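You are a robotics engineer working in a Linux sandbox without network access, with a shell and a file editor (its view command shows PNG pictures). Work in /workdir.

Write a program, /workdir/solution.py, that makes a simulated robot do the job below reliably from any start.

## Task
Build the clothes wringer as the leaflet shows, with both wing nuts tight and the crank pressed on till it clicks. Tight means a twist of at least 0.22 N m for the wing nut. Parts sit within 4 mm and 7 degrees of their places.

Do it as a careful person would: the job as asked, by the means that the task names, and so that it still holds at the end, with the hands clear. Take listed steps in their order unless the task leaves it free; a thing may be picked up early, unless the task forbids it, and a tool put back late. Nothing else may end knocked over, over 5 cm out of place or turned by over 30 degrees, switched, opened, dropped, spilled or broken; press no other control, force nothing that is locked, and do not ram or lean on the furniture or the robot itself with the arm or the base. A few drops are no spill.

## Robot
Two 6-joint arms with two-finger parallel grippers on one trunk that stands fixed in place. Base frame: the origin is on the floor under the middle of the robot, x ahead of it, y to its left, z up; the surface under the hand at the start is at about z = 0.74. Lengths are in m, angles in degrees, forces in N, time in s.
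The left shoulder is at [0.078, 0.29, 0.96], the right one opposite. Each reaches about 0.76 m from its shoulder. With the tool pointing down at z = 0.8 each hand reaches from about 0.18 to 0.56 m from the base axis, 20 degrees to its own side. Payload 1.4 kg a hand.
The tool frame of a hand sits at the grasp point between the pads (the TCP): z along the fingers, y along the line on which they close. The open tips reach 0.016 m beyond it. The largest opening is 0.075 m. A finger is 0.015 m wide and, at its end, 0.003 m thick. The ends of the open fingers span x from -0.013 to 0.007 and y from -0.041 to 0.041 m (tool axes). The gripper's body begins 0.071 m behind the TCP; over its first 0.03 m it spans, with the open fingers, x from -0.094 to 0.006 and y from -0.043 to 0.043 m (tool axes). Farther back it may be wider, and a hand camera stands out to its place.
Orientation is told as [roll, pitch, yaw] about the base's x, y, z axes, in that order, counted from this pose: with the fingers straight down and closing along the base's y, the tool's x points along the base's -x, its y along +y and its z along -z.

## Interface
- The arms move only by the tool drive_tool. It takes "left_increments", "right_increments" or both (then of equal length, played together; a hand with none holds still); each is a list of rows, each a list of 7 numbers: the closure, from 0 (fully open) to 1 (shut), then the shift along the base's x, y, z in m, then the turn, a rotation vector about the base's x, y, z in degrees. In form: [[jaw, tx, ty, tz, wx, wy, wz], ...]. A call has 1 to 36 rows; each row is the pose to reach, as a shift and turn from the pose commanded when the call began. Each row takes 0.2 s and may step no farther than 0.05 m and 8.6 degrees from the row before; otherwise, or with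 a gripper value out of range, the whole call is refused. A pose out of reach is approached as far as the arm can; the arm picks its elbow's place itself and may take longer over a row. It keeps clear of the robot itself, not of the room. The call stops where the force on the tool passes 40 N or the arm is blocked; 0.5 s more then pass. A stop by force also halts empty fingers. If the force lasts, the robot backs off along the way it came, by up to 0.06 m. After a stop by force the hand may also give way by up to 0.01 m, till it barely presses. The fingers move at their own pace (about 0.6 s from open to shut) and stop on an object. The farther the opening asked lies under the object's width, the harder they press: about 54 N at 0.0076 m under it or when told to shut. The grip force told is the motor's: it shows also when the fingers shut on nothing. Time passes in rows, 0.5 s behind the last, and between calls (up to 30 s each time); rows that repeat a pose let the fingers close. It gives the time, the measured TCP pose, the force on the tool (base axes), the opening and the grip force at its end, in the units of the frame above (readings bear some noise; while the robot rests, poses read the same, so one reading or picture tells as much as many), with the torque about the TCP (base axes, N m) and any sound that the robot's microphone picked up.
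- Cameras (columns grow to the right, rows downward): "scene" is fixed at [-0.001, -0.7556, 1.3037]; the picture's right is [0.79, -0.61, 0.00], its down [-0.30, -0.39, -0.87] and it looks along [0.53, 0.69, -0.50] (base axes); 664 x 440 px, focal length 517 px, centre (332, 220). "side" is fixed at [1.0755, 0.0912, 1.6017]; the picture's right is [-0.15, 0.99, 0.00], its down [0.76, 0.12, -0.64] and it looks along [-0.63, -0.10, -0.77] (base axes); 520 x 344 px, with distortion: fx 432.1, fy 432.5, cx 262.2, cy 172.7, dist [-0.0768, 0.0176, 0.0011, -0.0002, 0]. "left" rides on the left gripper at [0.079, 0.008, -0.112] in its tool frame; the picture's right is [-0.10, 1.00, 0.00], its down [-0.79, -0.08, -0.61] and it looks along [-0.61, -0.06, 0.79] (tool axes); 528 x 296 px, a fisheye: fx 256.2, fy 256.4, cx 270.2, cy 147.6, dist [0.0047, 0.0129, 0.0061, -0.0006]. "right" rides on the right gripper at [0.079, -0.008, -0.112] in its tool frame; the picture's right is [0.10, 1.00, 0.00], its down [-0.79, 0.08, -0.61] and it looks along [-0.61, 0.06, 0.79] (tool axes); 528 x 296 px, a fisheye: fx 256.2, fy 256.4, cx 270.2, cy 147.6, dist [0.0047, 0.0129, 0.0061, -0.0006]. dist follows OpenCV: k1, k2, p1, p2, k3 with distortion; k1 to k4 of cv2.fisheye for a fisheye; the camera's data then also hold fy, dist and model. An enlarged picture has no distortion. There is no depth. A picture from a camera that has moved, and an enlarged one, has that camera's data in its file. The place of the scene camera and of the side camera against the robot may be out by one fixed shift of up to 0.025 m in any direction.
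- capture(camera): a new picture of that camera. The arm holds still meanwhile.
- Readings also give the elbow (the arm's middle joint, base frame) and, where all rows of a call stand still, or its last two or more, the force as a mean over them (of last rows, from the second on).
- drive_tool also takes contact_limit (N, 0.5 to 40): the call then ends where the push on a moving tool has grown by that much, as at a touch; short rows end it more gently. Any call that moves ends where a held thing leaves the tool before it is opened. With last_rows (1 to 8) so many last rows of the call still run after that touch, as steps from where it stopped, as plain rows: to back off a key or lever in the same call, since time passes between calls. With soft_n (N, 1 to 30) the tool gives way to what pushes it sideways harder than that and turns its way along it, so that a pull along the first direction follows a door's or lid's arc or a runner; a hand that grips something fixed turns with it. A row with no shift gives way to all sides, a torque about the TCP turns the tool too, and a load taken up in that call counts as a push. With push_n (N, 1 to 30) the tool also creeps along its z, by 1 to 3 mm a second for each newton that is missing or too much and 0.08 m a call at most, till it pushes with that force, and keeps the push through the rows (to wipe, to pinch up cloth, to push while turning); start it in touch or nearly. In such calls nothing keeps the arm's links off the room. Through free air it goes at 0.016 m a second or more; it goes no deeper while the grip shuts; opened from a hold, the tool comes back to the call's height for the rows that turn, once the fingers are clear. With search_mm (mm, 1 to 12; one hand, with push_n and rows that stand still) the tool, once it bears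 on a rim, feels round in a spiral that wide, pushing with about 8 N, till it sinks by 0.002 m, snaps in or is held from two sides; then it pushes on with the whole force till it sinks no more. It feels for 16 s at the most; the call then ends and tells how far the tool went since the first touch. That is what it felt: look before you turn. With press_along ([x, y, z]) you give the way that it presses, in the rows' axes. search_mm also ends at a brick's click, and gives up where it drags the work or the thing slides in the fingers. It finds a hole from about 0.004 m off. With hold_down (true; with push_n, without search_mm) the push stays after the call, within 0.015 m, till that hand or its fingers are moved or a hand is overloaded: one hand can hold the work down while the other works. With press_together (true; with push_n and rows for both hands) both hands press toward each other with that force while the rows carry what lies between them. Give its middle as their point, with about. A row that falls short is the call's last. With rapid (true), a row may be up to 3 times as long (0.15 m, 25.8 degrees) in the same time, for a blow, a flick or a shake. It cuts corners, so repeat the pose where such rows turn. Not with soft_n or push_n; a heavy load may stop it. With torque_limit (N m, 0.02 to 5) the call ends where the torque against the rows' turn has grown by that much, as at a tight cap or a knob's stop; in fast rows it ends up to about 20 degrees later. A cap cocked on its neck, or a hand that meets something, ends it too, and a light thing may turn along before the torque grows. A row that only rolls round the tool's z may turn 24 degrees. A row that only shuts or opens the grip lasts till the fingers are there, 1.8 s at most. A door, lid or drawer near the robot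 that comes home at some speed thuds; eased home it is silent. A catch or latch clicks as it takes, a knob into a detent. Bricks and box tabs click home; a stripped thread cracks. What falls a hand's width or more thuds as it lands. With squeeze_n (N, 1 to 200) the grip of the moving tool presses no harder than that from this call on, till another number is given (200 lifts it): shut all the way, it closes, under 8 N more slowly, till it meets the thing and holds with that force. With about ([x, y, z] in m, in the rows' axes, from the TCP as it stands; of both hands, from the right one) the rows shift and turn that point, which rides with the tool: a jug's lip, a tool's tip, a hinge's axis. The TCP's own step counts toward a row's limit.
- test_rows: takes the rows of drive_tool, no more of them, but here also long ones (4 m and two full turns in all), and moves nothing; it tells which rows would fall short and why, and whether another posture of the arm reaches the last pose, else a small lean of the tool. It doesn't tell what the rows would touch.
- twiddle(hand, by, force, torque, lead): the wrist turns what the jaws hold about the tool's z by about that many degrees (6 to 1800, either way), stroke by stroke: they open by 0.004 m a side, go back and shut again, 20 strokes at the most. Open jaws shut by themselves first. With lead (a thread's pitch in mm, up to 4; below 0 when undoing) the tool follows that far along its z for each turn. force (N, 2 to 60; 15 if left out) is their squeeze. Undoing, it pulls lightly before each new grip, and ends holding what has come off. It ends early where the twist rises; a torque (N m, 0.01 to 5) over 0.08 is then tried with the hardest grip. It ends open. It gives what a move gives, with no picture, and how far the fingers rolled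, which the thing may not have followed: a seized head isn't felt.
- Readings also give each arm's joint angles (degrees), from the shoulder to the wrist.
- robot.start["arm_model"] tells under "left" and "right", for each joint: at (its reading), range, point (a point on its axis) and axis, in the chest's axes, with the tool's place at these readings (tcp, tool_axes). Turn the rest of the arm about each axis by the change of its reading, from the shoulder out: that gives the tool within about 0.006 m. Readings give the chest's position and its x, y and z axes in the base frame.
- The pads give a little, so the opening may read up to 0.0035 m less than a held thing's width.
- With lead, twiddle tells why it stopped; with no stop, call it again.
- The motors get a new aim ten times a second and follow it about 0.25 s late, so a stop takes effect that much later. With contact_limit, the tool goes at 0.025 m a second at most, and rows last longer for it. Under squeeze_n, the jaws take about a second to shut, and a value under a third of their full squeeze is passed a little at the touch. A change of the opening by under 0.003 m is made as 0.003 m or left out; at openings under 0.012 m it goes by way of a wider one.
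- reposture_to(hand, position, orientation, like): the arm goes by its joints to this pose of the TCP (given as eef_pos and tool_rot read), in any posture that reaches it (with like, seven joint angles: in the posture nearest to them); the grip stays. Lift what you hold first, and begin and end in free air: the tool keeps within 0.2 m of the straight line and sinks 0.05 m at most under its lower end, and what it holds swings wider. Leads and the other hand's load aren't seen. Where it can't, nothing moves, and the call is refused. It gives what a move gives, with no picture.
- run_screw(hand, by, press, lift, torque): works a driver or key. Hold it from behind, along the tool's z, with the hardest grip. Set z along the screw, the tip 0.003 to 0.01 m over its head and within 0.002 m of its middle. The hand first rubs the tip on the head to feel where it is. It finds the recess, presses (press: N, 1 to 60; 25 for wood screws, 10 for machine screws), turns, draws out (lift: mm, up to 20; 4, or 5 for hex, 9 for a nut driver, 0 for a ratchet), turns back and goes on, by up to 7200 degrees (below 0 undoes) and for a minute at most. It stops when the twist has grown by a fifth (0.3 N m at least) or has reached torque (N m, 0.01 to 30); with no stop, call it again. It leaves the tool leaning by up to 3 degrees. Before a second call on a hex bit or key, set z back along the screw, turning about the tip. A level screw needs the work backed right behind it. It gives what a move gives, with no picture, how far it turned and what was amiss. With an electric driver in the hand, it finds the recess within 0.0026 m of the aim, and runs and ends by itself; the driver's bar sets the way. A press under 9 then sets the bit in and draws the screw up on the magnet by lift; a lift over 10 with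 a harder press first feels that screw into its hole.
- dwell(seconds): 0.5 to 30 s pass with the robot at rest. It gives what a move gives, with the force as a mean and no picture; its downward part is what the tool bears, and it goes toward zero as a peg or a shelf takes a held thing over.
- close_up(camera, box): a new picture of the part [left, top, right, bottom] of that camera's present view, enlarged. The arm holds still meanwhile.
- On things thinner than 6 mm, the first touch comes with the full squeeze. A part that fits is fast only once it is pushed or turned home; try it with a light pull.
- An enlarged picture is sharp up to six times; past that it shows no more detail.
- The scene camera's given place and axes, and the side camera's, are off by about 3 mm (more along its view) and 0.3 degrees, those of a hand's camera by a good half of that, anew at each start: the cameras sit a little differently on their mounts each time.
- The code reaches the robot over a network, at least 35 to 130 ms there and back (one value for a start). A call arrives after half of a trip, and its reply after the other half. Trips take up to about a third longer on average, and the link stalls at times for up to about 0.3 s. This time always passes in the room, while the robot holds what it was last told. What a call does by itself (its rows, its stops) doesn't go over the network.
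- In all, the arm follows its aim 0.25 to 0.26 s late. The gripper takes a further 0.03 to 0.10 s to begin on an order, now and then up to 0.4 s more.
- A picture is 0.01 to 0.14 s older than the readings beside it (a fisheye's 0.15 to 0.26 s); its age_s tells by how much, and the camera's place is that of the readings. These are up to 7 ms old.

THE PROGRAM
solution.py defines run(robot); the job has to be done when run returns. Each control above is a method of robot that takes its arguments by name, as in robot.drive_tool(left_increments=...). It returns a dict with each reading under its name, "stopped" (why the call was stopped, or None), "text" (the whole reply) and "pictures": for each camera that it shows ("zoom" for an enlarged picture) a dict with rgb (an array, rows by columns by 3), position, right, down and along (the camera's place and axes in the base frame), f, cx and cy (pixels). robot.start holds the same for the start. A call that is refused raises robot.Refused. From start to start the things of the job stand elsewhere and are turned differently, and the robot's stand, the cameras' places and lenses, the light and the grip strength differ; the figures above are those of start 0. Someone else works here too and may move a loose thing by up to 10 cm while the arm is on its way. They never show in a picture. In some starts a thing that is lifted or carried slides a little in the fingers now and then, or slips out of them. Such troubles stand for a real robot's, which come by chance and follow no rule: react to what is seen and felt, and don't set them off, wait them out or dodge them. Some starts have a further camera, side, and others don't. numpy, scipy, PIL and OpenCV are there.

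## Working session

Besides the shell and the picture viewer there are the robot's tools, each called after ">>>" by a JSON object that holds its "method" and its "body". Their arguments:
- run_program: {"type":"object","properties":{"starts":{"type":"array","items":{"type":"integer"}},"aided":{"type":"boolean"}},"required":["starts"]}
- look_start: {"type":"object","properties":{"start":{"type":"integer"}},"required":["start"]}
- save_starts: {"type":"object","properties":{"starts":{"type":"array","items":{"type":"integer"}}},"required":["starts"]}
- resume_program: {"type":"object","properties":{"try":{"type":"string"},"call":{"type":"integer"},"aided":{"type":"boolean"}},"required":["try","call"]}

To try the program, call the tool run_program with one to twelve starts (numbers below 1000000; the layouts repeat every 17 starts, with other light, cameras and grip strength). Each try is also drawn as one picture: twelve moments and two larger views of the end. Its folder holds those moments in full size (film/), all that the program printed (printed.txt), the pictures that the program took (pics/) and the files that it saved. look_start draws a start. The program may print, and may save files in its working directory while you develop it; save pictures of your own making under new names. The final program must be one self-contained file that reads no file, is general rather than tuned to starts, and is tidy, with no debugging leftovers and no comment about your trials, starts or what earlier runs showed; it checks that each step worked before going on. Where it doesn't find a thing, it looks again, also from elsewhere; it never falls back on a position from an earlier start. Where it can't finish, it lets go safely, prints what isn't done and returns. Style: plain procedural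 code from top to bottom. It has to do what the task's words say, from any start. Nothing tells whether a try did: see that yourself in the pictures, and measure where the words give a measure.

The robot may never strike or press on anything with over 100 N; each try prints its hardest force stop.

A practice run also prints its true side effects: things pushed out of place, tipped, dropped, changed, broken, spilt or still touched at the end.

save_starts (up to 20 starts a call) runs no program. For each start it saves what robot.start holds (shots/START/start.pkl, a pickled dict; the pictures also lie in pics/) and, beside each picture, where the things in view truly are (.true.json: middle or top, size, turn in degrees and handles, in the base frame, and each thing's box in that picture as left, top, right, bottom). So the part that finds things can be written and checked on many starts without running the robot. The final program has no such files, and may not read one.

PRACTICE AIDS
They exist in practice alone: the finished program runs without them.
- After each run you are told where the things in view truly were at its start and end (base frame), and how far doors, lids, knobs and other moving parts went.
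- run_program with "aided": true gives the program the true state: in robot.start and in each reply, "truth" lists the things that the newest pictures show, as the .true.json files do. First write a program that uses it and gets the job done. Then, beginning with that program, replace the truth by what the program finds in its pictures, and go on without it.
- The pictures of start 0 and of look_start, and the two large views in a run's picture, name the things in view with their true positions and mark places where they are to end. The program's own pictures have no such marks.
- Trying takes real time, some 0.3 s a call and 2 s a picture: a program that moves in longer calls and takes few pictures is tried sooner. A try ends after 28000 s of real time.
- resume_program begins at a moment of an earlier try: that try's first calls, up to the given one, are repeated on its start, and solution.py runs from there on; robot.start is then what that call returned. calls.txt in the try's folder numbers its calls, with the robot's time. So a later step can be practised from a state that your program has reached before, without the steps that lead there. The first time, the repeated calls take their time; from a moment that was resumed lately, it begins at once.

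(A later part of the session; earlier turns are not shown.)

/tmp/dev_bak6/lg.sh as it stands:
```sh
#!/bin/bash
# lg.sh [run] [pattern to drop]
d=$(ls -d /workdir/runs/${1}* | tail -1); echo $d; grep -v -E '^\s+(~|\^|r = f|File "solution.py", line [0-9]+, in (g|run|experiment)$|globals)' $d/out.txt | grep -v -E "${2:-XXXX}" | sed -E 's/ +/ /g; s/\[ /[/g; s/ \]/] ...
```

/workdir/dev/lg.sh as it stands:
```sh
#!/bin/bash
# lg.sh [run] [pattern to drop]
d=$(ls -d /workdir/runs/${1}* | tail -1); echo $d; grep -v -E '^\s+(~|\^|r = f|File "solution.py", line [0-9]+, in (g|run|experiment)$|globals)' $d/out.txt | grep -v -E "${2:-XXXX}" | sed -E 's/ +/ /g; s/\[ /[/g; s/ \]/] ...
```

>>> {"method": "run_program", "body": {"starts": [54,55,57,58,59,62,64,65,67,68,73,77]}}

```text
start 54: the program ran to its end; ended at 2189 s after 1150 calls; force stops 0; side effects: none; picture: runs/048_start54/film.png
truly, at the start (base frame, m): wringer frame middle [0.555, 0.01, 0.843], turned -90.0 degrees; drip pan middle [0.555, -0.233, 0.759], turned -1.0 degrees; bottom bearing middle [0.366, -0.072, 0.758], turned 174.0 degrees; tall bearing middle [0.423, 0.156, 0.77], turned -90.0 degrees; pinned bearing middle [0.423, 0.098, 0.764], turned -90.0 degrees; coil spring middle [0.374, 0.013, 0.763], turned -165.0 degrees; feed board middle [0.495, 0.385, 0.761], turned 0.0 degrees; bottom bearing middle [0.423, -0.02, 0.758], turned -90.0 degrees; tall bearing middle [0.423, -0.136, 0.77], turned -90.0 degrees; pinned bearing middle [0.423, -0.078, 0.764], turned -90.0 degrees; coil spring middle [0.352, 0.081, 0.763], turned 43.0 degrees; feed board middle [0.491, -0.423, 0.761], turned -1.0 degrees; grey roller middle [0.493, 0.226, 0.77], turned -90.0 degrees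; cream roller middle [0.495, 0.306, 0.77], turned -90.0 degrees; red bridge middle [0.493, -0.34, 0.762], turned -1.0 degrees; wing nut middle [0.333, 0.139, 0.756], turned 125.0 degrees
truly, at the end (base frame, m): wringer frame middle [0.555, 0.01, 0.843], turned -90.0 degrees; drip pan middle [0.554, 0.009, 0.764], turned 90.0 degrees; bottom bearing middle [0.555, 0.135, 0.82], turned -90.0 degrees; tall bearing middle [0.555, -0.115, 0.853], turned -90.0 degrees; pinned bearing middle [0.555, 0.135, 0.891], turned -90.0 degrees; coil spring middle [0.555, -0.115, 0.909], turned 151.0 degrees; feed board middle [0.499, 0.01, 0.843], turned -90.0 degrees; bottom bearing middle [0.555, -0.115, 0.82], turned -90.0 degrees; tall bearing middle [0.555, 0.135, 0.853], turned -90.0 degrees; pinned bearing middle [0.555, -0.115, 0.891], turned -90.0 degrees; coil spring middle [0.554, 0.136, 0.909], turned 131.0 degrees; feed board middle [0.61, 0.011, 0.843], turned 90.0 degrees; grey roller middle [0.555, -0.001, 0.83], turned 0.0 degrees; cream roller middle [0.556, 0.012, 0.875], turned 180.0 degrees; red bridge middle [0.555, 0.011, 0.931], turned 90.0 degrees; wing nut middle [0.534, 0.135, 0.947], turned -175.0 degrees

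start 55: the program ran to its end; ended at 2162 s after 1110 calls; force stops 0; side effects: none; picture: runs/048_start55/film.png
truly, at the start (base frame, m): wringer frame middle [0.555, -0.09, 0.843], turned -90.0 degrees; drip pan middle [0.555, -0.327, 0.759], turned 0.0 degrees; bottom bearing middle [0.323, -0.128, 0.756], turned -107.0 degrees; tall bearing middle [0.423, 0.056, 0.77], turned -90.0 degrees; pinned bearing middle [0.423, -0.002, 0.764], turned -90.0 degrees; coil spring middle [0.444, -0.052, 0.763], turned -12.0 degrees; feed board middle [0.495, 0.285, 0.761], turned 0.0 degrees; bottom bearing middle [0.371, -0.05, 0.758], turned 75.0 degrees; tall bearing middle [0.423, -0.236, 0.77], turned -90.0 degrees; pinned bearing middle [0.423, -0.178, 0.764], turned -90.0 degrees; coil spring middle [0.315, -0.054, 0.755], turned 22.0 degrees; feed board middle [0.495, -0.518, 0.761], turned 0.0 degrees; grey roller middle [0.493, 0.126, 0.77], turned -90.0 degrees; cream roller middle [0.495, 0.206, 0.77], turned -90.0 degrees; red bridge middle [0.495, -0.435, 0.762], turned 0.0 degrees; wing nut middle [0.354, 0.02, 0.758], turned -90.0 degrees
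truly, at the end (base frame, m): wringer frame middle [0.555, -0.09, 0.843], turned -90.0 degrees; drip pan middle [0.555, -0.09, 0.764], turned 91.0 degrees; bottom bearing middle [0.555, -0.215, 0.82], turned -90.0 degrees; tall bearing middle [0.555, 0.036, 0.853], turned -90.0 degrees; pinned bearing middle [0.556, 0.035, 0.891], turned -90.0 degrees; coil spring middle [0.556, -0.215, 0.909], turned -22.0 degrees; feed board middle [0.5, -0.091, 0.843], turned -90.0 degrees; bottom bearing middle [0.555, 0.036, 0.82], turned 90.0 degrees; tall bearing middle [0.555, -0.214, 0.853], turned -90.0 degrees; pinned bearing middle [0.555, -0.215, 0.891], turned -90.0 degrees; coil spring middle [0.556, 0.036, 0.909], turned 113.0 degrees; feed board middle [0.61, -0.089, 0.843], turned 90.0 degrees; grey roller middle [0.555, -0.101, 0.83], turned 0.0 degrees; cream roller middle [0.555, -0.091, 0.875], turned 180.0 degrees; red bridge middle [0.554, -0.089, 0.931], turned 90.0 degrees; wing nut middle [0.534, 0.035, 0.947], turned -8.0 degrees

start 57: the program ran to its end; ended at 2075 s after 1143 calls; force stops 0; side effects: none; picture: runs/048_start57/film.png
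truly, at the start (base frame, m): wringer frame middle [0.505, -0.09, 0.843], turned -90.0 degrees; drip pan middle [0.505, -0.327, 0.759], turned 0.0 degrees; bottom bearing middle [0.359, -0.071, 0.758], turned -71.0 degrees; tall bearing middle [0.373, 0.056, 0.77], turned -90.0 degrees; pinned bearing middle [0.348, -0.005, 0.764], turned 3.0 degrees; coil spring middle [0.261, -0.085, 0.755], turned -125.0 degrees; feed board middle [0.445, 0.285, 0.761], turned 0.0 degrees; bottom bearing middle [0.313, -0.152, 0.758], turned 106.0 degrees; tall bearing middle [0.373, -0.236, 0.77], turned -90.0 degrees; pinned bearing middle [0.373, -0.178, 0.764], turned -90.0 degrees; coil spring middle [0.417, -0.041, 0.755], turned 35.0 degrees; feed board middle [0.445, -0.518, 0.761], turned 0.0 degrees; grey roller middle [0.443, 0.126, 0.77], turned -90.0 degrees; cream roller middle [0.445, 0.206, 0.77], turned -90.0 degrees; red bridge middle [0.445, -0.435, 0.762], turned 0.0 degrees; wing nut middle [0.28, 0.05, 0.756], turned -123.0 degrees
truly, at the end (base frame, m): wringer frame middle [0.505, -0.09, 0.843], turned -90.0 degrees; drip pan middle [0.504, -0.089, 0.764], turned 90.0 degrees; bottom bearing middle [0.505, 0.036, 0.82], turned -90.0 degrees; tall bearing middle [0.505, 0.036, 0.853], turned -90.0 degrees; pinned bearing middle [0.505, 0.036, 0.891], turned 90.0 degrees; coil spring middle [0.505, 0.036, 0.909], turned -51.0 degrees; feed board middle [0.449, -0.09, 0.843], turned -90.0 degrees; bottom bearing middle [0.505, -0.215, 0.82], turned 90.0 degrees; tall bearing middle [0.505, -0.214, 0.853], turned -90.0 degrees; pinned bearing middle [0.505, -0.215, 0.891], turned -90.0 degrees; coil spring middle [0.505, -0.215, 0.909], turned 18.0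 degrees; feed board middle [0.561, -0.091, 0.843], turned 90.0 degrees; grey roller middle [0.505, -0.101, 0.83], turned 0.0 degrees; cream roller middle [0.506, -0.088, 0.875], turned 180.0 degrees; red bridge middle [0.505, -0.089, 0.931], turned 90.0 degrees; wing nut middle [0.526, -0.215, 0.947], turned -147.0 degrees

start 58: the program ran to its end; ended at 2154 s after 1121 calls; force stops 0; side effects: none; picture: runs/048_start58/film.png
truly, at the start (base frame, m): wringer frame middle [0.605, -0.04, 0.843], turned -90.0 degrees; drip pan middle [0.605, -0.277, 0.759], turned 0.0 degrees; bottom bearing middle [0.45, 0.005, 0.758], turned -64.0 degrees; tall bearing middle [0.473, 0.106, 0.77], turned -90.0 degrees; pinned bearing middle [0.477, -0.074, 0.764], turned -79.0 degrees; coil spring middle [0.472, 0.054, 0.763], turned 129.0 degrees; feed board middle [0.545, 0.335, 0.761], turned 0.0 degrees; bottom bearing middle [0.363, -0.11, 0.75], turned -6.0 degrees; tall bearing middle [0.473, -0.186, 0.77], turned -90.0 degrees; pinned bearing middle [0.462, -0.133, 0.764], turned 119.0 degrees; coil spring middle [0.425, -0.081, 0.763], turned -154.0 degrees; feed board middle [0.545, -0.468, 0.761], turned 0.0 degrees; grey roller middle [0.543, 0.176, 0.77], turned -90.0 degrees; cream roller middle [0.545, 0.256, 0.77], turned -90.0 degrees; red bridge middle [0.545, -0.385, 0.762], turned 0.0 degrees; wing nut middle [0.416, 0.105, 0.756], turned 51.0 degrees
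truly, at the end (base frame, m): wringer frame middle [0.605, -0.04, 0.843], turned -90.0 degrees; drip pan middle [0.604, -0.04, 0.764], turned 90.0 degrees; bottom bearing middle [0.605, 0.085, 0.82], turned -90.0 degrees; tall bearing middle [0.605, 0.085, 0.853], turned -90.0 degrees; pinned bearing middle [0.605, 0.085, 0.891], turned -90.0 degrees; coil spring middle [0.605, 0.086, 0.909], turned 173.0 degrees; feed board middle [0.548, -0.04, 0.843], turned -90.0 degrees; bottom bearing middle [0.605, -0.165, 0.82], turned -90.0 degrees; tall bearing middle [0.605, -0.165, 0.853], turned -90.0 degrees; pinned bearing middle [0.605, -0.165, 0.891], turned 90.0 degrees; coil spring middle [0.606, -0.164, 0.909], turned 158.0 degrees; feed board middle [0.66, -0.039, 0.843], turned 90.0 degrees; grey roller middle [0.605, -0.051, 0.83], turned 0.0 degrees; cream roller middle [0.605, -0.041, 0.875], turned -180.0 degrees; red bridge middle [0.606, -0.04, 0.931], turned 90.0 degrees; wing nut middle [0.625, -0.165, 0.947], turned 32.0 degrees

start 59: the program ran to its end; ended at 2241 s after 1207 calls; force stops 0; side effects: none; picture: runs/048_start59/film.png
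truly, at the start (base frame, m): wringer frame middle [0.555, 0.11, 0.843], turned -90.0 degrees; drip pan middle [0.558, -0.135, 0.759], turned -1.0 degrees; bottom bearing middle [0.423, 0.14, 0.758], turned -90.0 degrees; tall bearing middle [0.39, 0.249, 0.77], turned 96.0 degrees; pinned bearing middle [0.423, 0.198, 0.764], turned -90.0 degrees; coil spring middle [0.338, 0.054, 0.763], turned -120.0 degrees; feed board middle [0.495, 0.485, 0.761], turned 0.0 degrees; bottom bearing middle [0.423, 0.08, 0.758], turned -90.0 degrees; tall bearing middle [0.423, -0.036, 0.77], turned -90.0 degrees; pinned bearing middle [0.316, 0.155, 0.761], turned 111.0 degrees; coil spring middle [0.301, 0.092, 0.748], turned -87.0 degrees; feed board middle [0.493, -0.324, 0.761], turned -1.0 degrees; grey roller middle [0.493, 0.326, 0.77], turned -90.0 degrees; cream roller middle [0.495, 0.406, 0.77], turned -90.0 degrees; red bridge middle [0.495, -0.241, 0.762], turned -1.0 degrees; wing nut middle [0.323, 0.221, 0.748], turned 174.0 degrees
truly, at the end (base frame, m): wringer frame middle [0.555, 0.11, 0.843], turned -90.0 degrees; drip pan middle [0.553, 0.113, 0.767], turned 90.0 degrees; bottom bearing middle [0.554, 0.236, 0.82], turned -90.0 degrees; tall bearing middle [0.555, -0.014, 0.853], turned 90.0 degrees; pinned bearing middle [0.555, 0.236, 0.891], turned -90.0 degrees; coil spring middle [0.554, 0.236, 0.909], turned -22.0 degrees; feed board middle [0.61, 0.109, 0.843], turned -90.0 degrees; bottom bearing middle [0.555, -0.015, 0.82], turned -90.0 degrees; tall bearing middle [0.554, 0.236, 0.853], turned -90.0 degrees; pinned bearing middle [0.555, -0.015, 0.891], turned -90.0 degrees; coil spring middle [0.554, -0.015, 0.909], turned -69.0 degrees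; feed board middle [0.499, 0.109, 0.843], turned 90.0 degrees; grey roller middle [0.554, 0.099, 0.83], turned 0.0 degrees; cream roller middle [0.555, 0.112, 0.875], turned -180.0 degrees; red bridge middle [0.555, 0.111, 0.931], turned 90.0 degrees; wing nut middle [0.575, -0.015, 0.947], turned 73.0 degrees

start 62: the program ran to its end; ended at 2210 s after 1129 calls; force stops 0; side effects: none; picture: runs/048_start62/film.png
truly, at the start (base frame, m): wringer frame middle [0.555, -0.09, 0.843], turned -90.0 degrees; drip pan middle [0.555, -0.327, 0.759], turned 0.0 degrees; bottom bearing middle [0.315, -0.143, 0.754], turned -34.0 degrees; tall bearing middle [0.445, 0.021, 0.77], turned -176.0 degrees; pinned bearing middle [0.387, -0.042, 0.764], turned 132.0 degrees; coil spring middle [0.369, -0.117, 0.763], turned -2.0 degrees; feed board middle [0.495, 0.285, 0.761], turned 0.0 degrees; bottom bearing middle [0.446, -0.064, 0.758], turned 180.0 degrees; tall bearing middle [0.423, -0.236, 0.77], turned -90.0 degrees; pinned bearing middle [0.423, -0.178, 0.764], turned -90.0 degrees; coil spring middle [0.311, -0.04, 0.755], turned 75.0 degrees; feed board middle [0.495, -0.518, 0.761], turned 0.0 degrees; grey roller middle [0.493, 0.126, 0.77], turned -90.0 degrees; cream roller middle [0.495, 0.206, 0.77], turned -90.0 degrees; red bridge middle [0.495, -0.435, 0.762], turned 0.0 degrees; wing nut middle [0.354, 0.02, 0.758], turned -90.0 degrees
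truly, at the end (base frame, m): wringer frame middle [0.555, -0.09, 0.843], turned -90.0 degrees; drip pan middle [0.555, -0.09, 0.764], turned 90.0 degrees; bottom bearing middle [0.555, 0.036, 0.82], turned 90.0 degrees; tall bearing middle [0.555, 0.036, 0.853], turned 90.0 degrees; pinned bearing middle [0.555, 0.036, 0.891], turned 90.0 degrees; coil spring middle [0.555, -0.214, 0.909], turned -68.0 degrees; feed board middle [0.5, -0.089, 0.843], turned -90.0 degrees; bottom bearing middle [0.555, -0.214, 0.82], turned 90.0 degrees; tall bearing middle [0.555, -0.215, 0.853], turned -90.0 degrees; pinned bearing middle [0.555, -0.215, 0.891], turned -90.0 degrees; coil spring middle [0.556, 0.035, 0.909], turned -176.0 degrees; feed board middle [0.611, -0.089, 0.843], turned 90.0 degrees; grey roller middle [0.555, -0.101, 0.83], turned 0.0 degrees; cream roller middle [0.555, -0.087, 0.875], turned 180.0 degrees; red bridge middle [0.554, -0.089, 0.931], turned 90.0 degrees; wing nut middle [0.534, 0.035, 0.947], turned -6.0 degrees

start 64: the program ran to its end; ended at 1851 s after 1011 calls; force stops 0; side effects: none; picture: runs/048_start64/film.png
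truly, at the start (base frame, m): wringer frame middle [0.505, -0.04, 0.843], turned -90.0 degrees; drip pan middle [0.505, -0.277, 0.759], turned 0.0 degrees; bottom bearing middle [0.263, 0.042, 0.754], turned -122.0 degrees; tall bearing middle [0.373, 0.106, 0.77], turned -90.0 degrees; pinned bearing middle [0.368, -0.024, 0.764], turned 178.0 degrees; coil spring middle [0.325, -0.008, 0.763], turned 46.0 degrees; feed board middle [0.445, 0.335, 0.761], turned 0.0 degrees; bottom bearing middle [0.373, -0.07, 0.758], turned -90.0 degrees; tall bearing middle [0.297, -0.135, 0.77], turned 123.0 degrees; pinned bearing middle [0.373, -0.128, 0.764], turned -90.0 degrees; coil spring middle [0.314, 0.037, 0.763], turned 51.0 degrees; feed board middle [0.445, -0.468, 0.761], turned 0.0 degrees; grey roller middle [0.443, 0.176, 0.77], turned -90.0 degrees; cream roller middle [0.445, 0.256, 0.77], turned -90.0 degrees; red bridge middle [0.445, -0.385, 0.762], turned 0.0 degrees; wing nut middle [0.315, 0.09, 0.755], turned 54.0 degrees
truly, at the end (base frame, m): wringer frame middle [0.505, -0.04, 0.843], turned -90.0 degrees; drip pan middle [0.504, -0.039, 0.764], turned 90.0 degrees; bottom bearing middle [0.505, -0.165, 0.82], turned 90.0 degrees; tall bearing middle [0.505, 0.085, 0.853], turned -90.0 degrees; pinned bearing middle [0.506, -0.165, 0.891], turned 90.0 degrees; coil spring middle [0.506, -0.164, 0.909], turned 0.0 degrees; feed board middle [0.449, -0.04, 0.843], turned -90.0 degrees; bottom bearing middle [0.505, 0.085, 0.82], turned -90.0 degrees; tall bearing middle [0.505, -0.165, 0.853], turned 90.0 degrees; pinned bearing middle [0.505, 0.085, 0.891], turned -90.0 degrees; coil spring middle [0.506, 0.086, 0.909], turned 141.0 degrees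; feed board middle [0.561, -0.039, 0.843], turned 90.0 degrees; grey roller middle [0.505, -0.053, 0.83], turned 0.0 degrees; cream roller middle [0.506, -0.04, 0.875], turned 180.0 degrees; red bridge middle [0.504, -0.039, 0.931], turned 90.0 degrees; wing nut middle [0.525, -0.165, 0.947], turned -143.0 degrees

start 65: the program ran to its end; ended at 2363 s after 1167 calls; force stops 0; side effects: none; picture: runs/048_start65/film.png
truly, at the start (base frame, m): wringer frame middle [0.455, 0.11, 0.843], turned -90.0 degrees; drip pan middle [0.455, -0.127, 0.759], turned 0.0 degrees; bottom bearing middle [0.335, 0.124, 0.758], turned -33.0 degrees; tall bearing middle [0.323, 0.256, 0.77], turned -90.0 degrees; pinned bearing middle [0.323, 0.198, 0.764], turned -90.0 degrees; coil spring middle [0.22, 0.187, 0.755], turned -111.0 degrees; feed board middle [0.395, 0.485, 0.761], turned 0.0 degrees; bottom bearing middle [0.257, 0.147, 0.758], turned -178.0 degrees; tall bearing middle [0.323, -0.036, 0.77], turned -90.0 degrees; pinned bearing middle [0.331, 0.048, 0.764], turned 117.0 degrees; coil spring middle [0.247, 0.098, 0.763], turned 131.0 degrees; feed board middle [0.395, -0.318, 0.761], turned 0.0 degrees; grey roller middle [0.393, 0.326, 0.77], turned -90.0 degrees; cream roller middle [0.395, 0.406, 0.77], turned -90.0 degrees; red bridge middle [0.395, -0.235, 0.762], turned 0.0 degrees; wing nut middle [0.274, 0.256, 0.756], turned 110.0 degrees
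truly, at the end (base frame, m): wringer frame middle [0.455, 0.11, 0.843], turned -90.0 degrees; drip pan middle [0.456, 0.109, 0.764], turned -89.0 degrees; bottom bearing middle [0.455, -0.015, 0.82], turned -90.0 degrees; tall bearing middle [0.455, -0.014, 0.853], turned 90.0 degrees; pinned bearing middle [0.455, -0.015, 0.891], turned -90.0 degrees; coil spring middle [0.456, -0.015, 0.909], turned 113.0 degrees; feed board middle [0.51, 0.109, 0.843], turned -90.0 degrees; bottom bearing middle [0.455, 0.235, 0.82], turned -90.0 degrees; tall bearing middle [0.454, 0.235, 0.853], turned -90.0 degrees; pinned bearing middle [0.455, 0.236, 0.891], turned 90.0 degrees; coil spring middle [0.455, 0.236, 0.909], turned -141.0 degrees; feed board middle [0.405, 0.122, 0.855], turned 90.0 degrees; grey roller middle [0.455, 0.099, 0.83], turned 0.0 degrees; cream roller middle [0.455, 0.111, 0.875], turned -180.0 degrees; red bridge middle [0.454, 0.11, 0.931], turned 90.0 degrees; wing nut middle [0.476, -0.015, 0.947], turned -106.0 degrees

start 67: the program ran to its end; ended at 2144 s after 1144 calls; force stops 0; side effects: none; picture: runs/048_start67/film.png
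truly, at the start (base frame, m): wringer frame middle [0.555, 0.11, 0.843], turned -90.0 degrees; drip pan middle [0.556, -0.128, 0.759], turned -1.0 degrees; bottom bearing middle [0.315, 0.121, 0.75], turned -5.0 degrees; tall bearing middle [0.423, 0.256, 0.77], turned -90.0 degrees; pinned bearing middle [0.423, 0.198, 0.764], turned -90.0 degrees; coil spring middle [0.436, 0.162, 0.763], turned 179.0 degrees; feed board middle [0.495, 0.485, 0.761], turned 0.0 degrees; bottom bearing middle [0.423, 0.08, 0.758], turned -90.0 degrees; tall bearing middle [0.351, -0.004, 0.77], turned -109.0 degrees; pinned bearing middle [0.423, 0.022, 0.764], turned -90.0 degrees; coil spring middle [0.317, 0.159, 0.755], turned 97.0 degrees; feed board middle [0.491, -0.318, 0.761], turned -1.0 degrees; grey roller middle [0.493, 0.326, 0.77], turned -90.0 degrees; cream roller middle [0.495, 0.406, 0.77], turned -90.0 degrees; red bridge middle [0.493, -0.235, 0.762], turned -1.0 degrees; wing nut middle [0.354, 0.22, 0.758], turned -90.0 degrees
truly, at the end (base frame, m): wringer frame middle [0.555, 0.11, 0.843], turned -90.0 degrees; drip pan middle [0.555, 0.109, 0.764], turned 90.0 degrees; bottom bearing middle [0.555, -0.015, 0.82], turned -90.0 degrees; tall bearing middle [0.555, -0.015, 0.853], turned -90.0 degrees; pinned bearing middle [0.555, 0.235, 0.891], turned -90.0 degrees; coil spring middle [0.556, 0.235, 0.909], turned -156.0 degrees; feed board middle [0.61, 0.109, 0.843], turned -90.0 degrees; bottom bearing middle [0.555, 0.236, 0.82], turned -90.0 degrees; tall bearing middle [0.555, 0.236, 0.853], turned -90.0 degrees; pinned bearing middle [0.555, -0.015, 0.891], turned -90.0 degrees; coil spring middle [0.556, -0.014, 0.909], turned 22.0 degrees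; feed board middle [0.499, 0.109, 0.843], turned 90.0 degrees; grey roller middle [0.554, 0.099, 0.83], turned 180.0 degrees; cream roller middle [0.555, 0.11, 0.875], turned -180.0 degrees; red bridge middle [0.554, 0.111, 0.931], turned 90.0 degrees; wing nut middle [0.534, 0.235, 0.947], turned 13.0 degrees

start 68: the program ran to its end; ended at 2065 s after 1112 calls; force stops 0; side effects: none; picture: runs/048_start68/film.png
truly, at the start (base frame, m): wringer frame middle [0.555, 0.01, 0.843], turned -90.0 degrees; drip pan middle [0.555, -0.227, 0.759], turned 0.0 degrees; bottom bearing middle [0.428, 0.01, 0.758], turned 2.0 degrees; tall bearing middle [0.423, 0.156, 0.77], turned -90.0 degrees; pinned bearing middle [0.423, 0.098, 0.764], turned -90.0 degrees; coil spring middle [0.357, 0.084, 0.763], turned -55.0 degrees; feed board middle [0.495, 0.385, 0.761], turned 0.0 degrees; bottom bearing middle [0.334, 0.04, 0.758], turned -77.0 degrees; tall bearing middle [0.401, -0.138, 0.77], turned -56.0 degrees; pinned bearing middle [0.423, -0.078, 0.764], turned -90.0 degrees; coil spring middle [0.321, -0.039, 0.755], turned 87.0 degrees; feed board middle [0.495, -0.418, 0.761], turned 0.0 degrees; grey roller middle [0.493, 0.226, 0.77], turned -90.0 degrees; cream roller middle [0.495, 0.306, 0.77], turned -90.0 degrees; red bridge middle [0.537, -0.35, 0.762], turned -1.0 degrees; wing nut middle [0.36, 0.151, 0.756], turned -177.0 degrees
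truly, at the end (base frame, m): wringer frame middle [0.554, 0.01, 0.843], turned -90.0 degrees; drip pan middle [0.554, 0.01, 0.764], turned 90.0 degrees; bottom bearing middle [0.554, 0.135, 0.82], turned 90.0 degrees; tall bearing middle [0.554, 0.135, 0.853], turned -90.0 degrees; pinned bearing middle [0.555, 0.135, 0.891], turned -90.0 degrees; coil spring middle [0.555, 0.135, 0.909], turned 21.0 degrees; feed board middle [0.61, 0.009, 0.843], turned -90.0 degrees; bottom bearing middle [0.554, -0.115, 0.82], turned -90.0 degrees; tall bearing middle [0.554, -0.115, 0.853], turned -90.0 degrees; pinned bearing middle [0.554, -0.115, 0.891], turned -90.0 degrees; coil spring middle [0.554, -0.116, 0.909], turned -5.0 degrees; feed board middle [0.499, 0.009, 0.843], turned 90.0 degrees; grey roller middle [0.554, -0.001, 0.83], turned 0.0 degrees; cream roller middle [0.553, 0.012, 0.875], turned 180.0 degrees; red bridge middle [0.555, 0.011, 0.931], turned 90.0 degrees; wing nut middle [0.574, -0.115, 0.947], turned -156.0 degrees

start 73: the program ran to its end; ended at 2100 s after 1138 calls; force stops 0; side effects: none; picture: runs/048_start73/film.png
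truly, at the start (base frame, m): wringer frame middle [0.455, 0.01, 0.843], turned -90.0 degrees; drip pan middle [0.455, -0.227, 0.759], turned 0.0 degrees; bottom bearing middle [0.343, 0.033, 0.758], turned 13.0 degrees; tall bearing middle [0.323, 0.156, 0.77], turned -90.0 degrees; pinned bearing middle [0.3, 0.093, 0.764], turned -69.0 degrees; coil spring middle [0.291, -0.036, 0.763], turned 52.0 degrees; feed board middle [0.395, 0.385, 0.761], turned 0.0 degrees; bottom bearing middle [0.215, 0.046, 0.754], turned 21.0 degrees; tall bearing middle [0.347, -0.111, 0.77], turned -178.0 degrees; pinned bearing middle [0.227, -0.042, 0.761], turned 108.0 degrees; coil spring middle [0.301, 0.012, 0.763], turned -155.0 degrees; feed board middle [0.395, -0.418, 0.761], turned 0.0 degrees; grey roller middle [0.393, 0.226, 0.77], turned -90.0 degrees; cream roller middle [0.395, 0.306, 0.77], turned -90.0 degrees; red bridge middle [0.395, -0.335, 0.762], turned 0.0 degrees; wing nut middle [0.251, 0.147, 0.755], turned 172.0 degrees
truly, at the end (base frame, m): wringer frame middle [0.455, 0.01, 0.843], turned -90.0 degrees; drip pan middle [0.454, 0.011, 0.764], turned 90.0 degrees; bottom bearing middle [0.455, 0.136, 0.82], turned 90.0 degrees; tall bearing middle [0.455, -0.114, 0.853], turned -90.0 degrees; pinned bearing middle [0.455, 0.135, 0.891], turned -90.0 degrees; coil spring middle [0.455, -0.115, 0.909], turned -22.0 degrees; feed board middle [0.51, 0.009, 0.843], turned -90.0 degrees; bottom bearing middle [0.454, -0.115, 0.82], turned 90.0 degrees; tall bearing middle [0.455, 0.136, 0.853], turned -90.0 degrees; pinned bearing middle [0.455, -0.115, 0.891], turned -90.0 degrees; coil spring middle [0.455, 0.136, 0.909], turned -94.0 degrees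; feed board middle [0.398, 0.009, 0.843], turned 90.0 degrees; grey roller middle [0.454, -0.001, 0.83], turned 0.0 degrees; cream roller middle [0.454, 0.011, 0.875], turned -180.0 degrees; red bridge middle [0.455, 0.009, 0.931], turned 90.0 degrees; wing nut middle [0.476, -0.115, 0.947], turned -143.0 degrees

start 77: the program ran to its end; ended at 2115 s after 1145 calls; force stops 0; side effects: none; picture: runs/048_start77/film.png
truly, at the start (base frame, m): wringer frame middle [0.455, -0.04, 0.843], turned -90.0 degrees; drip pan middle [0.455, -0.277, 0.759], turned 0.0 degrees; bottom bearing middle [0.231, -0.035, 0.758], turned -66.0 degrees; tall bearing middle [0.323, 0.106, 0.77], turned -90.0 degrees; pinned bearing middle [0.323, 0.048, 0.764], turned -90.0 degrees; coil spring middle [0.205, 0.015, 0.748], turned -90.0 degrees; feed board middle [0.395, 0.335, 0.761], turned 0.0 degrees; bottom bearing middle [0.358, -0.071, 0.755], turned 0.0 degrees; tall bearing middle [0.323, -0.186, 0.77], turned -90.0 degrees; pinned bearing middle [0.351, -0.128, 0.761], turned 97.0 degrees; coil spring middle [0.245, -0.114, 0.763], turned -72.0 degrees; feed board middle [0.395, -0.468, 0.761], turned 0.0 degrees; grey roller middle [0.393, 0.176, 0.77], turned -90.0 degrees; cream roller middle [0.395, 0.256, 0.77], turned -90.0 degrees; red bridge middle [0.368, -0.377, 0.762], turned 3.0 degrees; wing nut middle [0.255, 0.108, 0.756], turned -54.0 degrees
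truly, at the end (base frame, m): wringer frame middle [0.455, -0.04, 0.843], turned -90.0 degrees; drip pan middle [0.455, -0.039, 0.764], turned 89.0 degrees; bottom bearing middle [0.455, 0.086, 0.82], turned 90.0 degrees; tall bearing middle [0.455, 0.086, 0.853], turned -90.0 degrees; pinned bearing middle [0.455, -0.165, 0.891], turned -90.0 degrees; coil spring middle [0.455, -0.164, 0.909], turned -68.0 degrees; feed board middle [0.511, -0.041, 0.843], turned -90.0 degrees; bottom bearing middle [0.455, -0.165, 0.82], turned -90.0 degrees; tall bearing middle [0.455, -0.164, 0.853], turned -90.0 degrees; pinned bearing middle [0.455, 0.085, 0.891], turned 90.0 degrees; coil spring middle [0.455, 0.085, 0.909], turned 22.0 degrees; feed board middle [0.399, -0.041, 0.843], turned 90.0 degrees; grey roller middle [0.455, -0.051, 0.83], turned 0.0 degrees; cream roller middle [0.455, -0.041, 0.875], turned -180.0 degrees; red bridge middle [0.455, -0.039, 0.931], turned -90.0 degrees; wing nut middle [0.476, -0.165, 0.947], turned -145.0 degrees
```

```bash
cd /workdir; for d in runs/048_*; do echo "--- $d"; grep -E "^[a-zA-Z]|END|heard|STOPPED" $d/out.txt | grep -v "torque against" | cut -c1-150 | uniq -c; done; du -sh runs
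```

```text
--- runs/048_start54
      1 bottom bearing: the bottom bearing is not where it was
      1 pinned bearing: the pinned bearing sits amiss
      1 [722 1360s] STOPPED stopped in row 3 (left hand): the torque grew by the amount asked; the commanded pose is now the measured one
      1 [724 1362s] STOPPED stopped in row 3 (left hand): the torque grew by the amount asked; the commanded pose is now the measured one
      1 [909 1755s] STOPPED stopped in row 3 (right hand): the torque grew by the amount asked; the commanded pose is now the measured one
      1 [914 1759s] STOPPED stopped in row 5 (right hand): the torque grew by the amount asked; the commanded pose is now the measured one
      1 [1141 2171s] SOUND heard: snap
      1 The wringer is built.
      1 [1150 2189s] END wall 4808 cpu 675
--- runs/048_start55
      1 bottom bearing: the bottom bearing is not where it was
      1 [684 1319s] STOPPED stopped in row 7 (left hand): the torque grew by the amount asked; the commanded pose is now the measured one
      1 [880 1742s] STOPPED stopped in row 9 (right hand): the torque grew by the amount asked; the commanded pose is now the measured one
      1 [1101 2141s] SOUND heard: snap
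      1 The wringer is built.
      1 [1110 2162s] END wall 4878 cpu 650
--- runs/048_start57
      1 [666 1194s] STOPPED stopped in row 4 (left hand): the torque grew by the amount asked; the commanded pose is now the measured one
      1 [669 1198s] STOPPED stopped in row 5 (left hand): the torque grew by the amount asked; the commanded pose is now the measured one
      1 [863 1588s] STOPPED stopped in row 4 (right hand): the torque grew by the amount asked; the commanded pose is now the measured one
      1 feed board: the right arm was stopped: a pose was out of reach
      1 [1134 2056s] SOUND heard: snap
      1 The wringer is built.
      1 [1143 2075s] END wall 4910 cpu 692
--- runs/048_start58
      1 spring: the spring is not where it was
      1 [641 1216s] STOPPED stopped in row 7 (left hand): the torque grew by the amount asked; the commanded pose is now the measured one
      1 [700 1337s] STOPPED stopped in row 3 (left hand): the torque grew by the amount asked; the commanded pose is now the measured one
      1 [897 1746s] STOPPED stopped in row 4 (right hand): the torque grew by the amount asked; the commanded pose is now the measured one
      1 [1113 2136s] SOUND heard: snap
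      1 The wringer is built.
      1 [1121 2154s] END wall 4863 cpu 673
--- runs/048_start59
      1 [711 1344s] STOPPED stopped in row 8 (left hand): the torque grew by the amount asked; the commanded pose is now the measured one
      1 [930 1776s] STOPPED stopped in row 9 (right hand): the torque grew by the amount asked; the commanded pose is now the measured one
      1 [942 1803s] STOPPED stopped in row 11 (right hand): the torque grew by the amount asked; the commanded pose is now the measured one
      1 feed board: the left arm was stopped: a pose was out of reach
      1 [1198 2223s] SOUND heard: snap
      1 The wringer is built.
      1 [1207 2241s] END wall 5050 cpu 664
--- runs/048_start62
      1 pinned bearing: the pinned bearing sits amiss
      1 [716 1415s] STOPPED stopped in row 7 (left hand): the torque grew by the amount asked; the commanded pose is now the measured one
      1 [905 1811s] STOPPED stopped in row 3 (right hand): the torque grew by the amount asked; the commanded pose is now the measured one
      1 [908 1815s] STOPPED stopped in row 5 (right hand): the torque grew by the amount asked; the commanded pose is now the measured one
      1 [1120 2190s] SOUND heard: snap
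      1 The wringer is built.
      1 [1129 2210s] END wall 4774 cpu 650
--- runs/048_start64
      1 [645 1193s] STOPPED stopped in row 3 (left hand): the torque grew by the amount asked; the commanded pose is now the measured one
      1 [650 1198s] STOPPED stopped in row 5 (left hand): the torque grew by the amount asked; the commanded pose is now the measured one
      1 [850 1607s] STOPPED stopped in row 8 (right hand): the torque grew by the amount asked; the commanded pose is now the measured one
      8 feed board: the right arm was stopped: a pose was out of reach
      1 Giving up: the feed board could not be fitted
      1 The right hand is not clear: no clear way for the right arm
      1 Not done: feed board, crank
      1 [1011 1850s] END wall 4278 cpu 622
--- runs/048_start65
      1 [470 913s] STOPPED stopped in row 6 (right hand): the held thing left the tool; the commanded pose is now the measured one
      1 bridge: the right arm was stopped: stopped in row 6 (right hand): the held thing left the tool; the commanded pose is now the measured one
      1 bridge: the bridge has slipped out of the fingers
      1 [689 1358s] STOPPED stopped in row 3 (left hand): the torque grew by the amount asked; the commanded pose is now the measured one
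      1 [895 1787s] STOPPED stopped in row 14 (right hand): the torque grew by the amount asked; the commanded pose is now the measured one
      1 feed board: the feed board sits amiss
      1 feed board: the feed board is not where it was
      1 feed board: a feed board is missing
      1 feed board: the feed board sits amiss
      1 feed board: no grip on the feed board is in reach
      1 Giving up: the feed board could not be fitted
      1 Not done: feed board, crank
      1 [1167 2362s] END wall 4984 cpu 726
--- runs/048_start67
      1 [698 1276s] STOPPED stopped in row 6 (left hand): the torque grew by the amount asked; the commanded pose is now the measured one
      1 [905 1710s] STOPPED stopped in row 7 (right hand): the torque grew by the amount asked; the commanded pose is now the measured one
      1 feed board: the feed board is not where it was
      1 [1136 2126s] SOUND heard: snap
      1 The wringer is built.
      1 [1144 2144s] END wall 4819 cpu 643
--- runs/048_start68
      1 wing nut: the wing nut is not where it was
      1 [694 1262s] STOPPED stopped in row 3 (left hand): the torque grew by the amount asked; the commanded pose is now the measured one
      1 [872 1642s] STOPPED stopped in row 3 (right hand): the torque grew by the amount asked; the commanded pose is now the measured one
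      1 [875 1645s] STOPPED stopped in row 3 (right hand): the torque grew by the amount asked; the commanded pose is now the measured one
      1 [877 1647s] STOPPED stopped in row 4 (right hand): the torque grew by the amount asked; the commanded pose is now the measured one
      1 wing nut: the wing nut is not tight
      1 [899 1689s] STOPPED stopped in row 5 (right hand): the torque grew by the amount asked; the commanded pose is now the measured one
      1 [1103 2045s] SOUND heard: snap
      1 The wringer is built.
      1 [1112 2065s] END wall 4699 cpu 640
--- runs/048_start73
      1 [117 228s] STOPPED stopped in row 6 (right hand): the held thing left the tool; the commanded pose is now the measured one
      1 bottom bearing: the right arm was stopped: stopped in row 6 (right hand): the held thing left the tool; the commanded pose is now the measured one
      1 bottom bearing: the bottom bearing has slipped out of the fingers
      1 [703 1302s] STOPPED stopped in row 14 (left hand): the torque grew by the amount asked; the commanded pose is now the measured one
      1 [711 1314s] STOPPED stopped in row 6 (left hand): the torque grew by the amount asked; the commanded pose is now the measured one
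      1 [900 1706s] STOPPED stopped in row 7 (right hand): the torque grew by the amount asked; the commanded pose is now the measured one
      1 [1129 2083s] SOUND heard: snap
      1 The wringer is built.
      1 [1138 2100s] END wall 4685 cpu 650
--- runs/048_start77
      1 [687 1264s] STOPPED stopped in row 7 (left hand): the torque grew by the amount asked; the commanded pose is now the measured one
      1 wing nut: the wing nut is not seen in the hand
      1 [920 1739s] STOPPED stopped in row 3 (right hand): the torque grew by the amount asked; the commanded pose is now the measured one
      1 [923 1742s] STOPPED stopped in row 6 (right hand): the torque grew by the amount asked; the commanded pose is now the measured one
      1 [1136 2097s] SOUND heard: snap
      1 The wringer is built.
      1 [1145 2115s] END wall 4682 cpu 673
9.4G	runs
```

```bash
cd /workdir && cat > dev/prune.py <<'E'
# prune.py RUN : keeps only the states near troubles
import sys,glob,re,os,shutil
for d in glob.glob(f'/workdir/runs/{sys.argv[1]}*'):
    last=0;keep=[]
    for l in open(d+'/out.txt'):
        m=re.match(r'\[(\d+) ',l)
        if m: last=int(m[1])
        elif re.match('[a-z ]+: ',l): keep.append(last)
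    keep+= [int(a.split(':')[1]) for a in sys.argv[2:] if d.endswith('start'+a.split(':')[0])]
    for f in glob.glob(d+'/st/[0-9]*.pkl'):
        n=int(f[-8:-4])
        if not any(k-45<n<k+25 for k in keep): os.remove(f)
    shutil.rmtree(d+'/pics',ignore_errors=True)
E
python3 dev/prune.py 048 59:70 ; du -sh runs; dev/lg.sh 048_start64 " fit " | awk -F'[][ ]' '$2>=905 || $2==""' | cut -c1-200 | tail -90
```

```text
1.2G	runs
/workdir/runs/048_start64
[905 1699s] M lr L19 [54.6 -0.5 116.2] [0. 6.1 -0.2] v [0.4 0.4] F [-2. -1. 1.]
[906 1703s] settle l [0.4 0.1 0.5] [-0.1 -0.1 0.]
[909 1703s] M lr L19 [57. 0.1 116.2] [-0.1 5.8 -0.] v [0.4 0.4] F [-1. 0. 1.]
[913 1707s] M lr L9 [57.3 0.1 112.1] [-0.3 4.4 -0.3] v [0.4 0.4] F [-2. -0. 2.]
[913 1707s] RUB 2.0
[919 1720s] M lr L9 [55.3 0.2 106.7] [-0.2 5.9 0.1] v [0.4 0.4] F [0. -1. -2.]
[924 1726s] M lr L0 [55.9 1.3 96.9] [0.3 -0.3 -0.1] v [0.4 0.4] F 
[924 1726s] sits True [[-0.4, 1.3, 0.4], [-0.9, 1.3, -0.7]]
[924 1726s] ended at [55.9 1.3 96.9] [-0.52 -0.41 179.87]
[924 1726s] == CK feed board wall 4102 cpu 591
[926 1736s] TAKE l feed board [-64.4 375.5 27.5] w46 tilt30 yaw1 [0. -60. 7.]
[934 1749s] took 45.3 [0. 0.3 0.1] [0.1 0. 0.]
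[936 1751s] PASS [296.9 -1.8 886.6] [-11.78 43.95 28.43] tilt52 yaw-111
[938 1759s] TAKE r feed board [-202.7 39.2 151.8] w10 tilt46 yaw16 [-10. 40. 5.]
[948 1774s] took 9.6 [1.1 0. 0.] [0. 0. -0.]
[953 1783s] INSERT r feed board [-56.5 0. 97.] h1 tilt90 yaw-9
[956 1789s] M r NOFRAME L32 [-58.4 -1.4 131.5] [-0. 1.1 -0.8] v [7. 6.8] F [-1. -2. 1.]
[957 1796s] post l True [-157.7 177.3 372.6]
[958 1796s] M l L32 [-64.5 3.1 130.4] [-0.1 1. -1.7] v [1.1 1.2] F [-0. -1. 0.]
[960 1796s] M l L32 [-64.9 2. 131.7] [-0.4 1.2 -1.8] v [0.7 0.6] F [-0. -1. 0.]
[961 1800s] settle r [-1.2 -0.3 0.8] [0.3 -0.1 0.1]
[964 1800s] M rl L19 [-57.9 -0.6 115.2] [0.3 0. 0.1] v [0.6 0.5] F [-0. -1. 0.]
[965 1805s] settle r [0.2 -0.8 1.7] [0. 0.1 -0.2]
[968 1805s] M rl L19 [-55.6 -0.3 117.2] [0. 0.1 -0.3] v [0.6 0.5] F [-0. -1. 0.]
[969 1809s] settle r [0.9 0.3 -0.7] [-0. -0. 0.1]
[972 1809s] M rl L19 [-55.9 0.7 114.5] [-0. 0. 0.1] v [0.5 0.5] F [-1. -2. 1.]
[976 1813s] M rl L5 [-56.7 -0.2 101.1] [0.1 0.2 0.2] v [0.5 0.5] F [-0. -1. 1.]
[980 1820s] SOUND right hand out of reach, approached as far as the arm can: row 2 (row 2: the arm would meet the robot's body; short by 0.009 m and 1.0 degrees)
feed board: the right arm was stopped: a pose was out of reach
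[980 1820s] RECOVER
[984 1824s] SOUND right hand out of reach, approached as far as the arm can: row 1 (row 1: the arm would meet the robot's body; short by 0.006 m and 1.0 degrees)
feed board: the right arm was stopped: a pose was out of reach
[984 1824s] RECOVER
[988 1828s] SOUND right hand out of reach, approached as far as the arm can: row 1 (row 1: the arm would meet the robot's body; short by 0.012 m and 1.0 degrees)
feed board: the right arm was stopped: a pose was out of reach
[988 1828s] RECOVER
[992 1831s] SOUND right hand out of reach, approached as far as the arm can: row 1 (row 1: the arm would meet the robot's body; short by 0.011 m and 1.0 degrees)
feed board: the right arm was stopped: a pose was out of reach
[992 1831s] RECOVER
[996 1835s] SOUND right hand out of reach, approached as far as the arm can: row 1 (row 1: the arm would meet the robot's body; short by 0.01 m and 1.0 degrees)
feed board: the right arm was stopped: a pose was out of reach
[996 1835s] RECOVER
[1000 1838s] SOUND right hand out of reach, approached as far as the arm can: row 1 (row 1: the arm would meet the robot's body; short by 0.011 m and 1.0 degrees)
feed board: the right arm was stopped: a pose was out of reach
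[1000 1838s] RECOVER
[1004 1842s] SOUND right hand out of reach, approached as far as the arm can: row 1 (row 1: the arm would meet the robot's body; short by 0.011 m and 1.0 degrees)
feed board: the right arm was stopped: a pose was out of reach
[1004 1842s] RECOVER
[1008 1845s] SOUND right hand out of reach, approached as far as the arm can: row 1 (row 1: the arm would meet the robot's body; short by 0.011 m and 1.0 degrees)
feed board: the right arm was stopped: a pose was out of reach
Giving up: the feed board could not be fitted
The right hand is not clear: no clear way for the right arm
Not done: feed board, crank
[1011 1850s] END wall 4278 cpu 622
```

```bash
cd /workdir && grep -h "SOUND.*reach" runs/048*/out.txt | grep -v "\[9[89]\|\[100" | cut -c1-220; for s in 57 59; do dev/lg.sh 048_start$s " fit " | grep -B8 -A14 "out of reach, app" | cut -c1-170; done; grep -n "STAND\|WRIST\|FOREARM\|^HAND\|^CAMERA" -A2 src/20_models.py
```

```text
[972 1765s] SOUND right hand out of reach, approached as far as the arm can: row 4 (row 4: the arm would meet the other arm; short by 0.011 m and 2.0 degrees)
[1040 1970s] SOUND left hand out of reach, approached as far as the arm can: row 5 (row 5: the arm would meet the other arm; short by 0.005 m and 1.0 degrees)
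[954 1726s] M rl L0 [57.1 0.3 96.6] [-0.3 0.3 0.1] v [0.5 0.5] F 
[954 1726s] sits True [[0.3, 0.3, -1.0], [0.8, 0.3, 0.2]]
[954 1726s] ended at [57.1 0.3 96.6] [-0.39 -0.41 -179.88]
[954 1726s] == CK feed board wall 4261 cpu 564
[955 1736s] TAKE l feed board [-62.7 377.3 21.8] w46 tilt20 yaw-1 [0. -30. 7.]
[965 1750s] took 45.3 [0. -1.6 0.7] [-0.3 0. 0.]
[967 1752s] PASS [296.9 -1.8 886.6] [-11.78 43.95 28.43] tilt49 yaw-123
[969 1758s] TAKE r feed board [-202. 84.3 152.7] w10 tilt49 yaw3 [-10. 40. 5.]
[972 1765s] SOUND right hand out of reach, approached as far as the arm can: row 4 (row 4: the arm would meet the other arm; short by 0.011 m and 2.0 degrees)
feed board: the right arm was stopped: a pose was out of reach
[972 1765s] RECOVER
[977 1771s] PASS [296.9 -101.8 886.6] [-11.78 43.95 28.43] tilt49 yaw-123
[980 1777s] TAKE r feed board [-206.9 -18.6 150.2] w10 tilt48 yaw2 [-10. 40. 5.]
[990 1793s] took 9.9 [0.6 -0.1 0.] [0. 0. 0.]
[996 1802s] INSERT r feed board [-56.5 0. 97.] h1 tilt89 yaw-19
[999 1807s] M r L32 [-55.5 2.4 127.9] [-0.3 2.8 1.6] v [6.4 6.8] F [-2. -2. 2.]
[1000 1815s] post l True [-155.2 180.9 375.5]
[1001 1815s] M l NOFRAME L32 [-54.6 2.8 127.2] [-0.2 2.8 1.1] v [1.6 1.7] F [-1. -1. 0.]
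[1003 1815s] M l L32 [-55.4 3.3 126.6] [-0.1 2.4 0.8] v [0.7 0.6] F [-1. -1. 0.]
[1004 1819s] settle r [0.3 0.7 3.1] [0.5 -0.3 -0.2]
[1007 1819s] M rl L19 [-55.8 0.8 119.1] [0.5 -0.4 -0.4] v [0.6 0.5] F [0. -2. 1.]
[1008 1823s] settle r [-0.2 0.4 0.7] [-0.3 0.2 -0.3]
[1011 1823s] M rl L19 [-56.8 0.2 116.3] [-0.4 0.2 -0.3] v [0.5 0.5] F [-1. -2. 1.]
[1022 1931s] M rl L0 [56.9 -1. 97.1] [-0. 0.1 0.1] v [1.3 0.7] F 
[1022 1931s] sits True [[0.2, -1.0, 0.1], [0.6, -1.0, 0.1]]
[1022 1931s] ended at [56.9 -1. 97.1] [-0. 0.05 0.1]
[1022 1931s] == CK feed board wall 4532 cpu 606
[1024 1941s] TAKE r feed board [-60.1 -437.1 21.4] w46 tilt31 yaw-2 [0. -30. 7.]
[1033 1954s] took 45.1 [0. -2. 0.8] [-0.3 0. 0.]
[1035 1956s] PASS [296.9 1.8 887.4] [57.99 -15.54 140.] tilt52 yaw111
[1037 1963s] TAKE l feed board [-249.6 -116.2 150.1] w10 tilt48 yaw-3 [10. 40. 5.]
[1040 1970s] SOUND left hand out of reach, approached as far as the arm can: row 5 (row 5: the arm would meet the other arm; short by 0.005 m and 1.0 degrees)
feed board: the left arm was stopped: a pose was out of reach
[1040 1970s] RECOVER
[1045 1976s] PASS [296.9 101.8 887.4] [57.99 -15.54 140.] tilt52 yaw111
[1048 1983s] TAKE l feed board [-250.9 -10.9 149.1] w10 tilt48 yaw-2 [10. 40. 5.]
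[1058 1998s] took 9.2 [-1. 1.3 0.] [0. 0. -0.]
[1063 2007s] INSERT l feed board [-56.5 0. 97.] h1 tilt91 yaw20
[1066 2012s] M l L32 [-52.9 4.4 132.4] [0.8 -0.5 -0.2] v [6.8 7.1] F [-0. 1. 0.]
[1067 2020s] post r True [-138.5 -82.2 424.3]
[1068 2020s] M r NOFRAME L32 [-53.5 2.4 132.9] [0.9 -0.6 -1.3] v [1.7 1.6] F [-1. 2. 1.]
[1070 2020s] M r L32 [-55.5 -0.5 133.7] [1.1 -0.8 -1.9] v [0.7 1.] F [-1. 2. 1.]
[1071 2025s] settle l [0.6 -0.1 -1.] [0.1 -0.4 0.]
[1074 2025s] M lr L19 [-56.1 -0.5 114.5] [0. -0.5 -0.] v [0.6 0.9] F [-1. 1. 1.]
[1078 2029s] M lr L5 [-56.2 -0.7 106.4] [-1.1 -1.5 0.3] v [0.5 0.6] F [-4. 3. 3.]
[1078 2029s] RUB 2.0
135:HAND = hand_model()
136:CAMERA = camera_model()
137:STAND = stand_model()
138:WRIST = make_model([block((-40, 38), (-38, 38), (-38, 110)), block((-104, -40), (-36, 36), (25, 112))], 5)
139:FOREARM = make_model([block((-85, 42), (-42, 42), (-35, 225))], 6)
140-LEAFLET = make_model([prism([(115, 0), (265, 290), (400, 290), (400, 0)], -290, 290, axis=1)], 12)
141-COILS = [spring_model(spin) for spin in range(0, 360, 30)]
```

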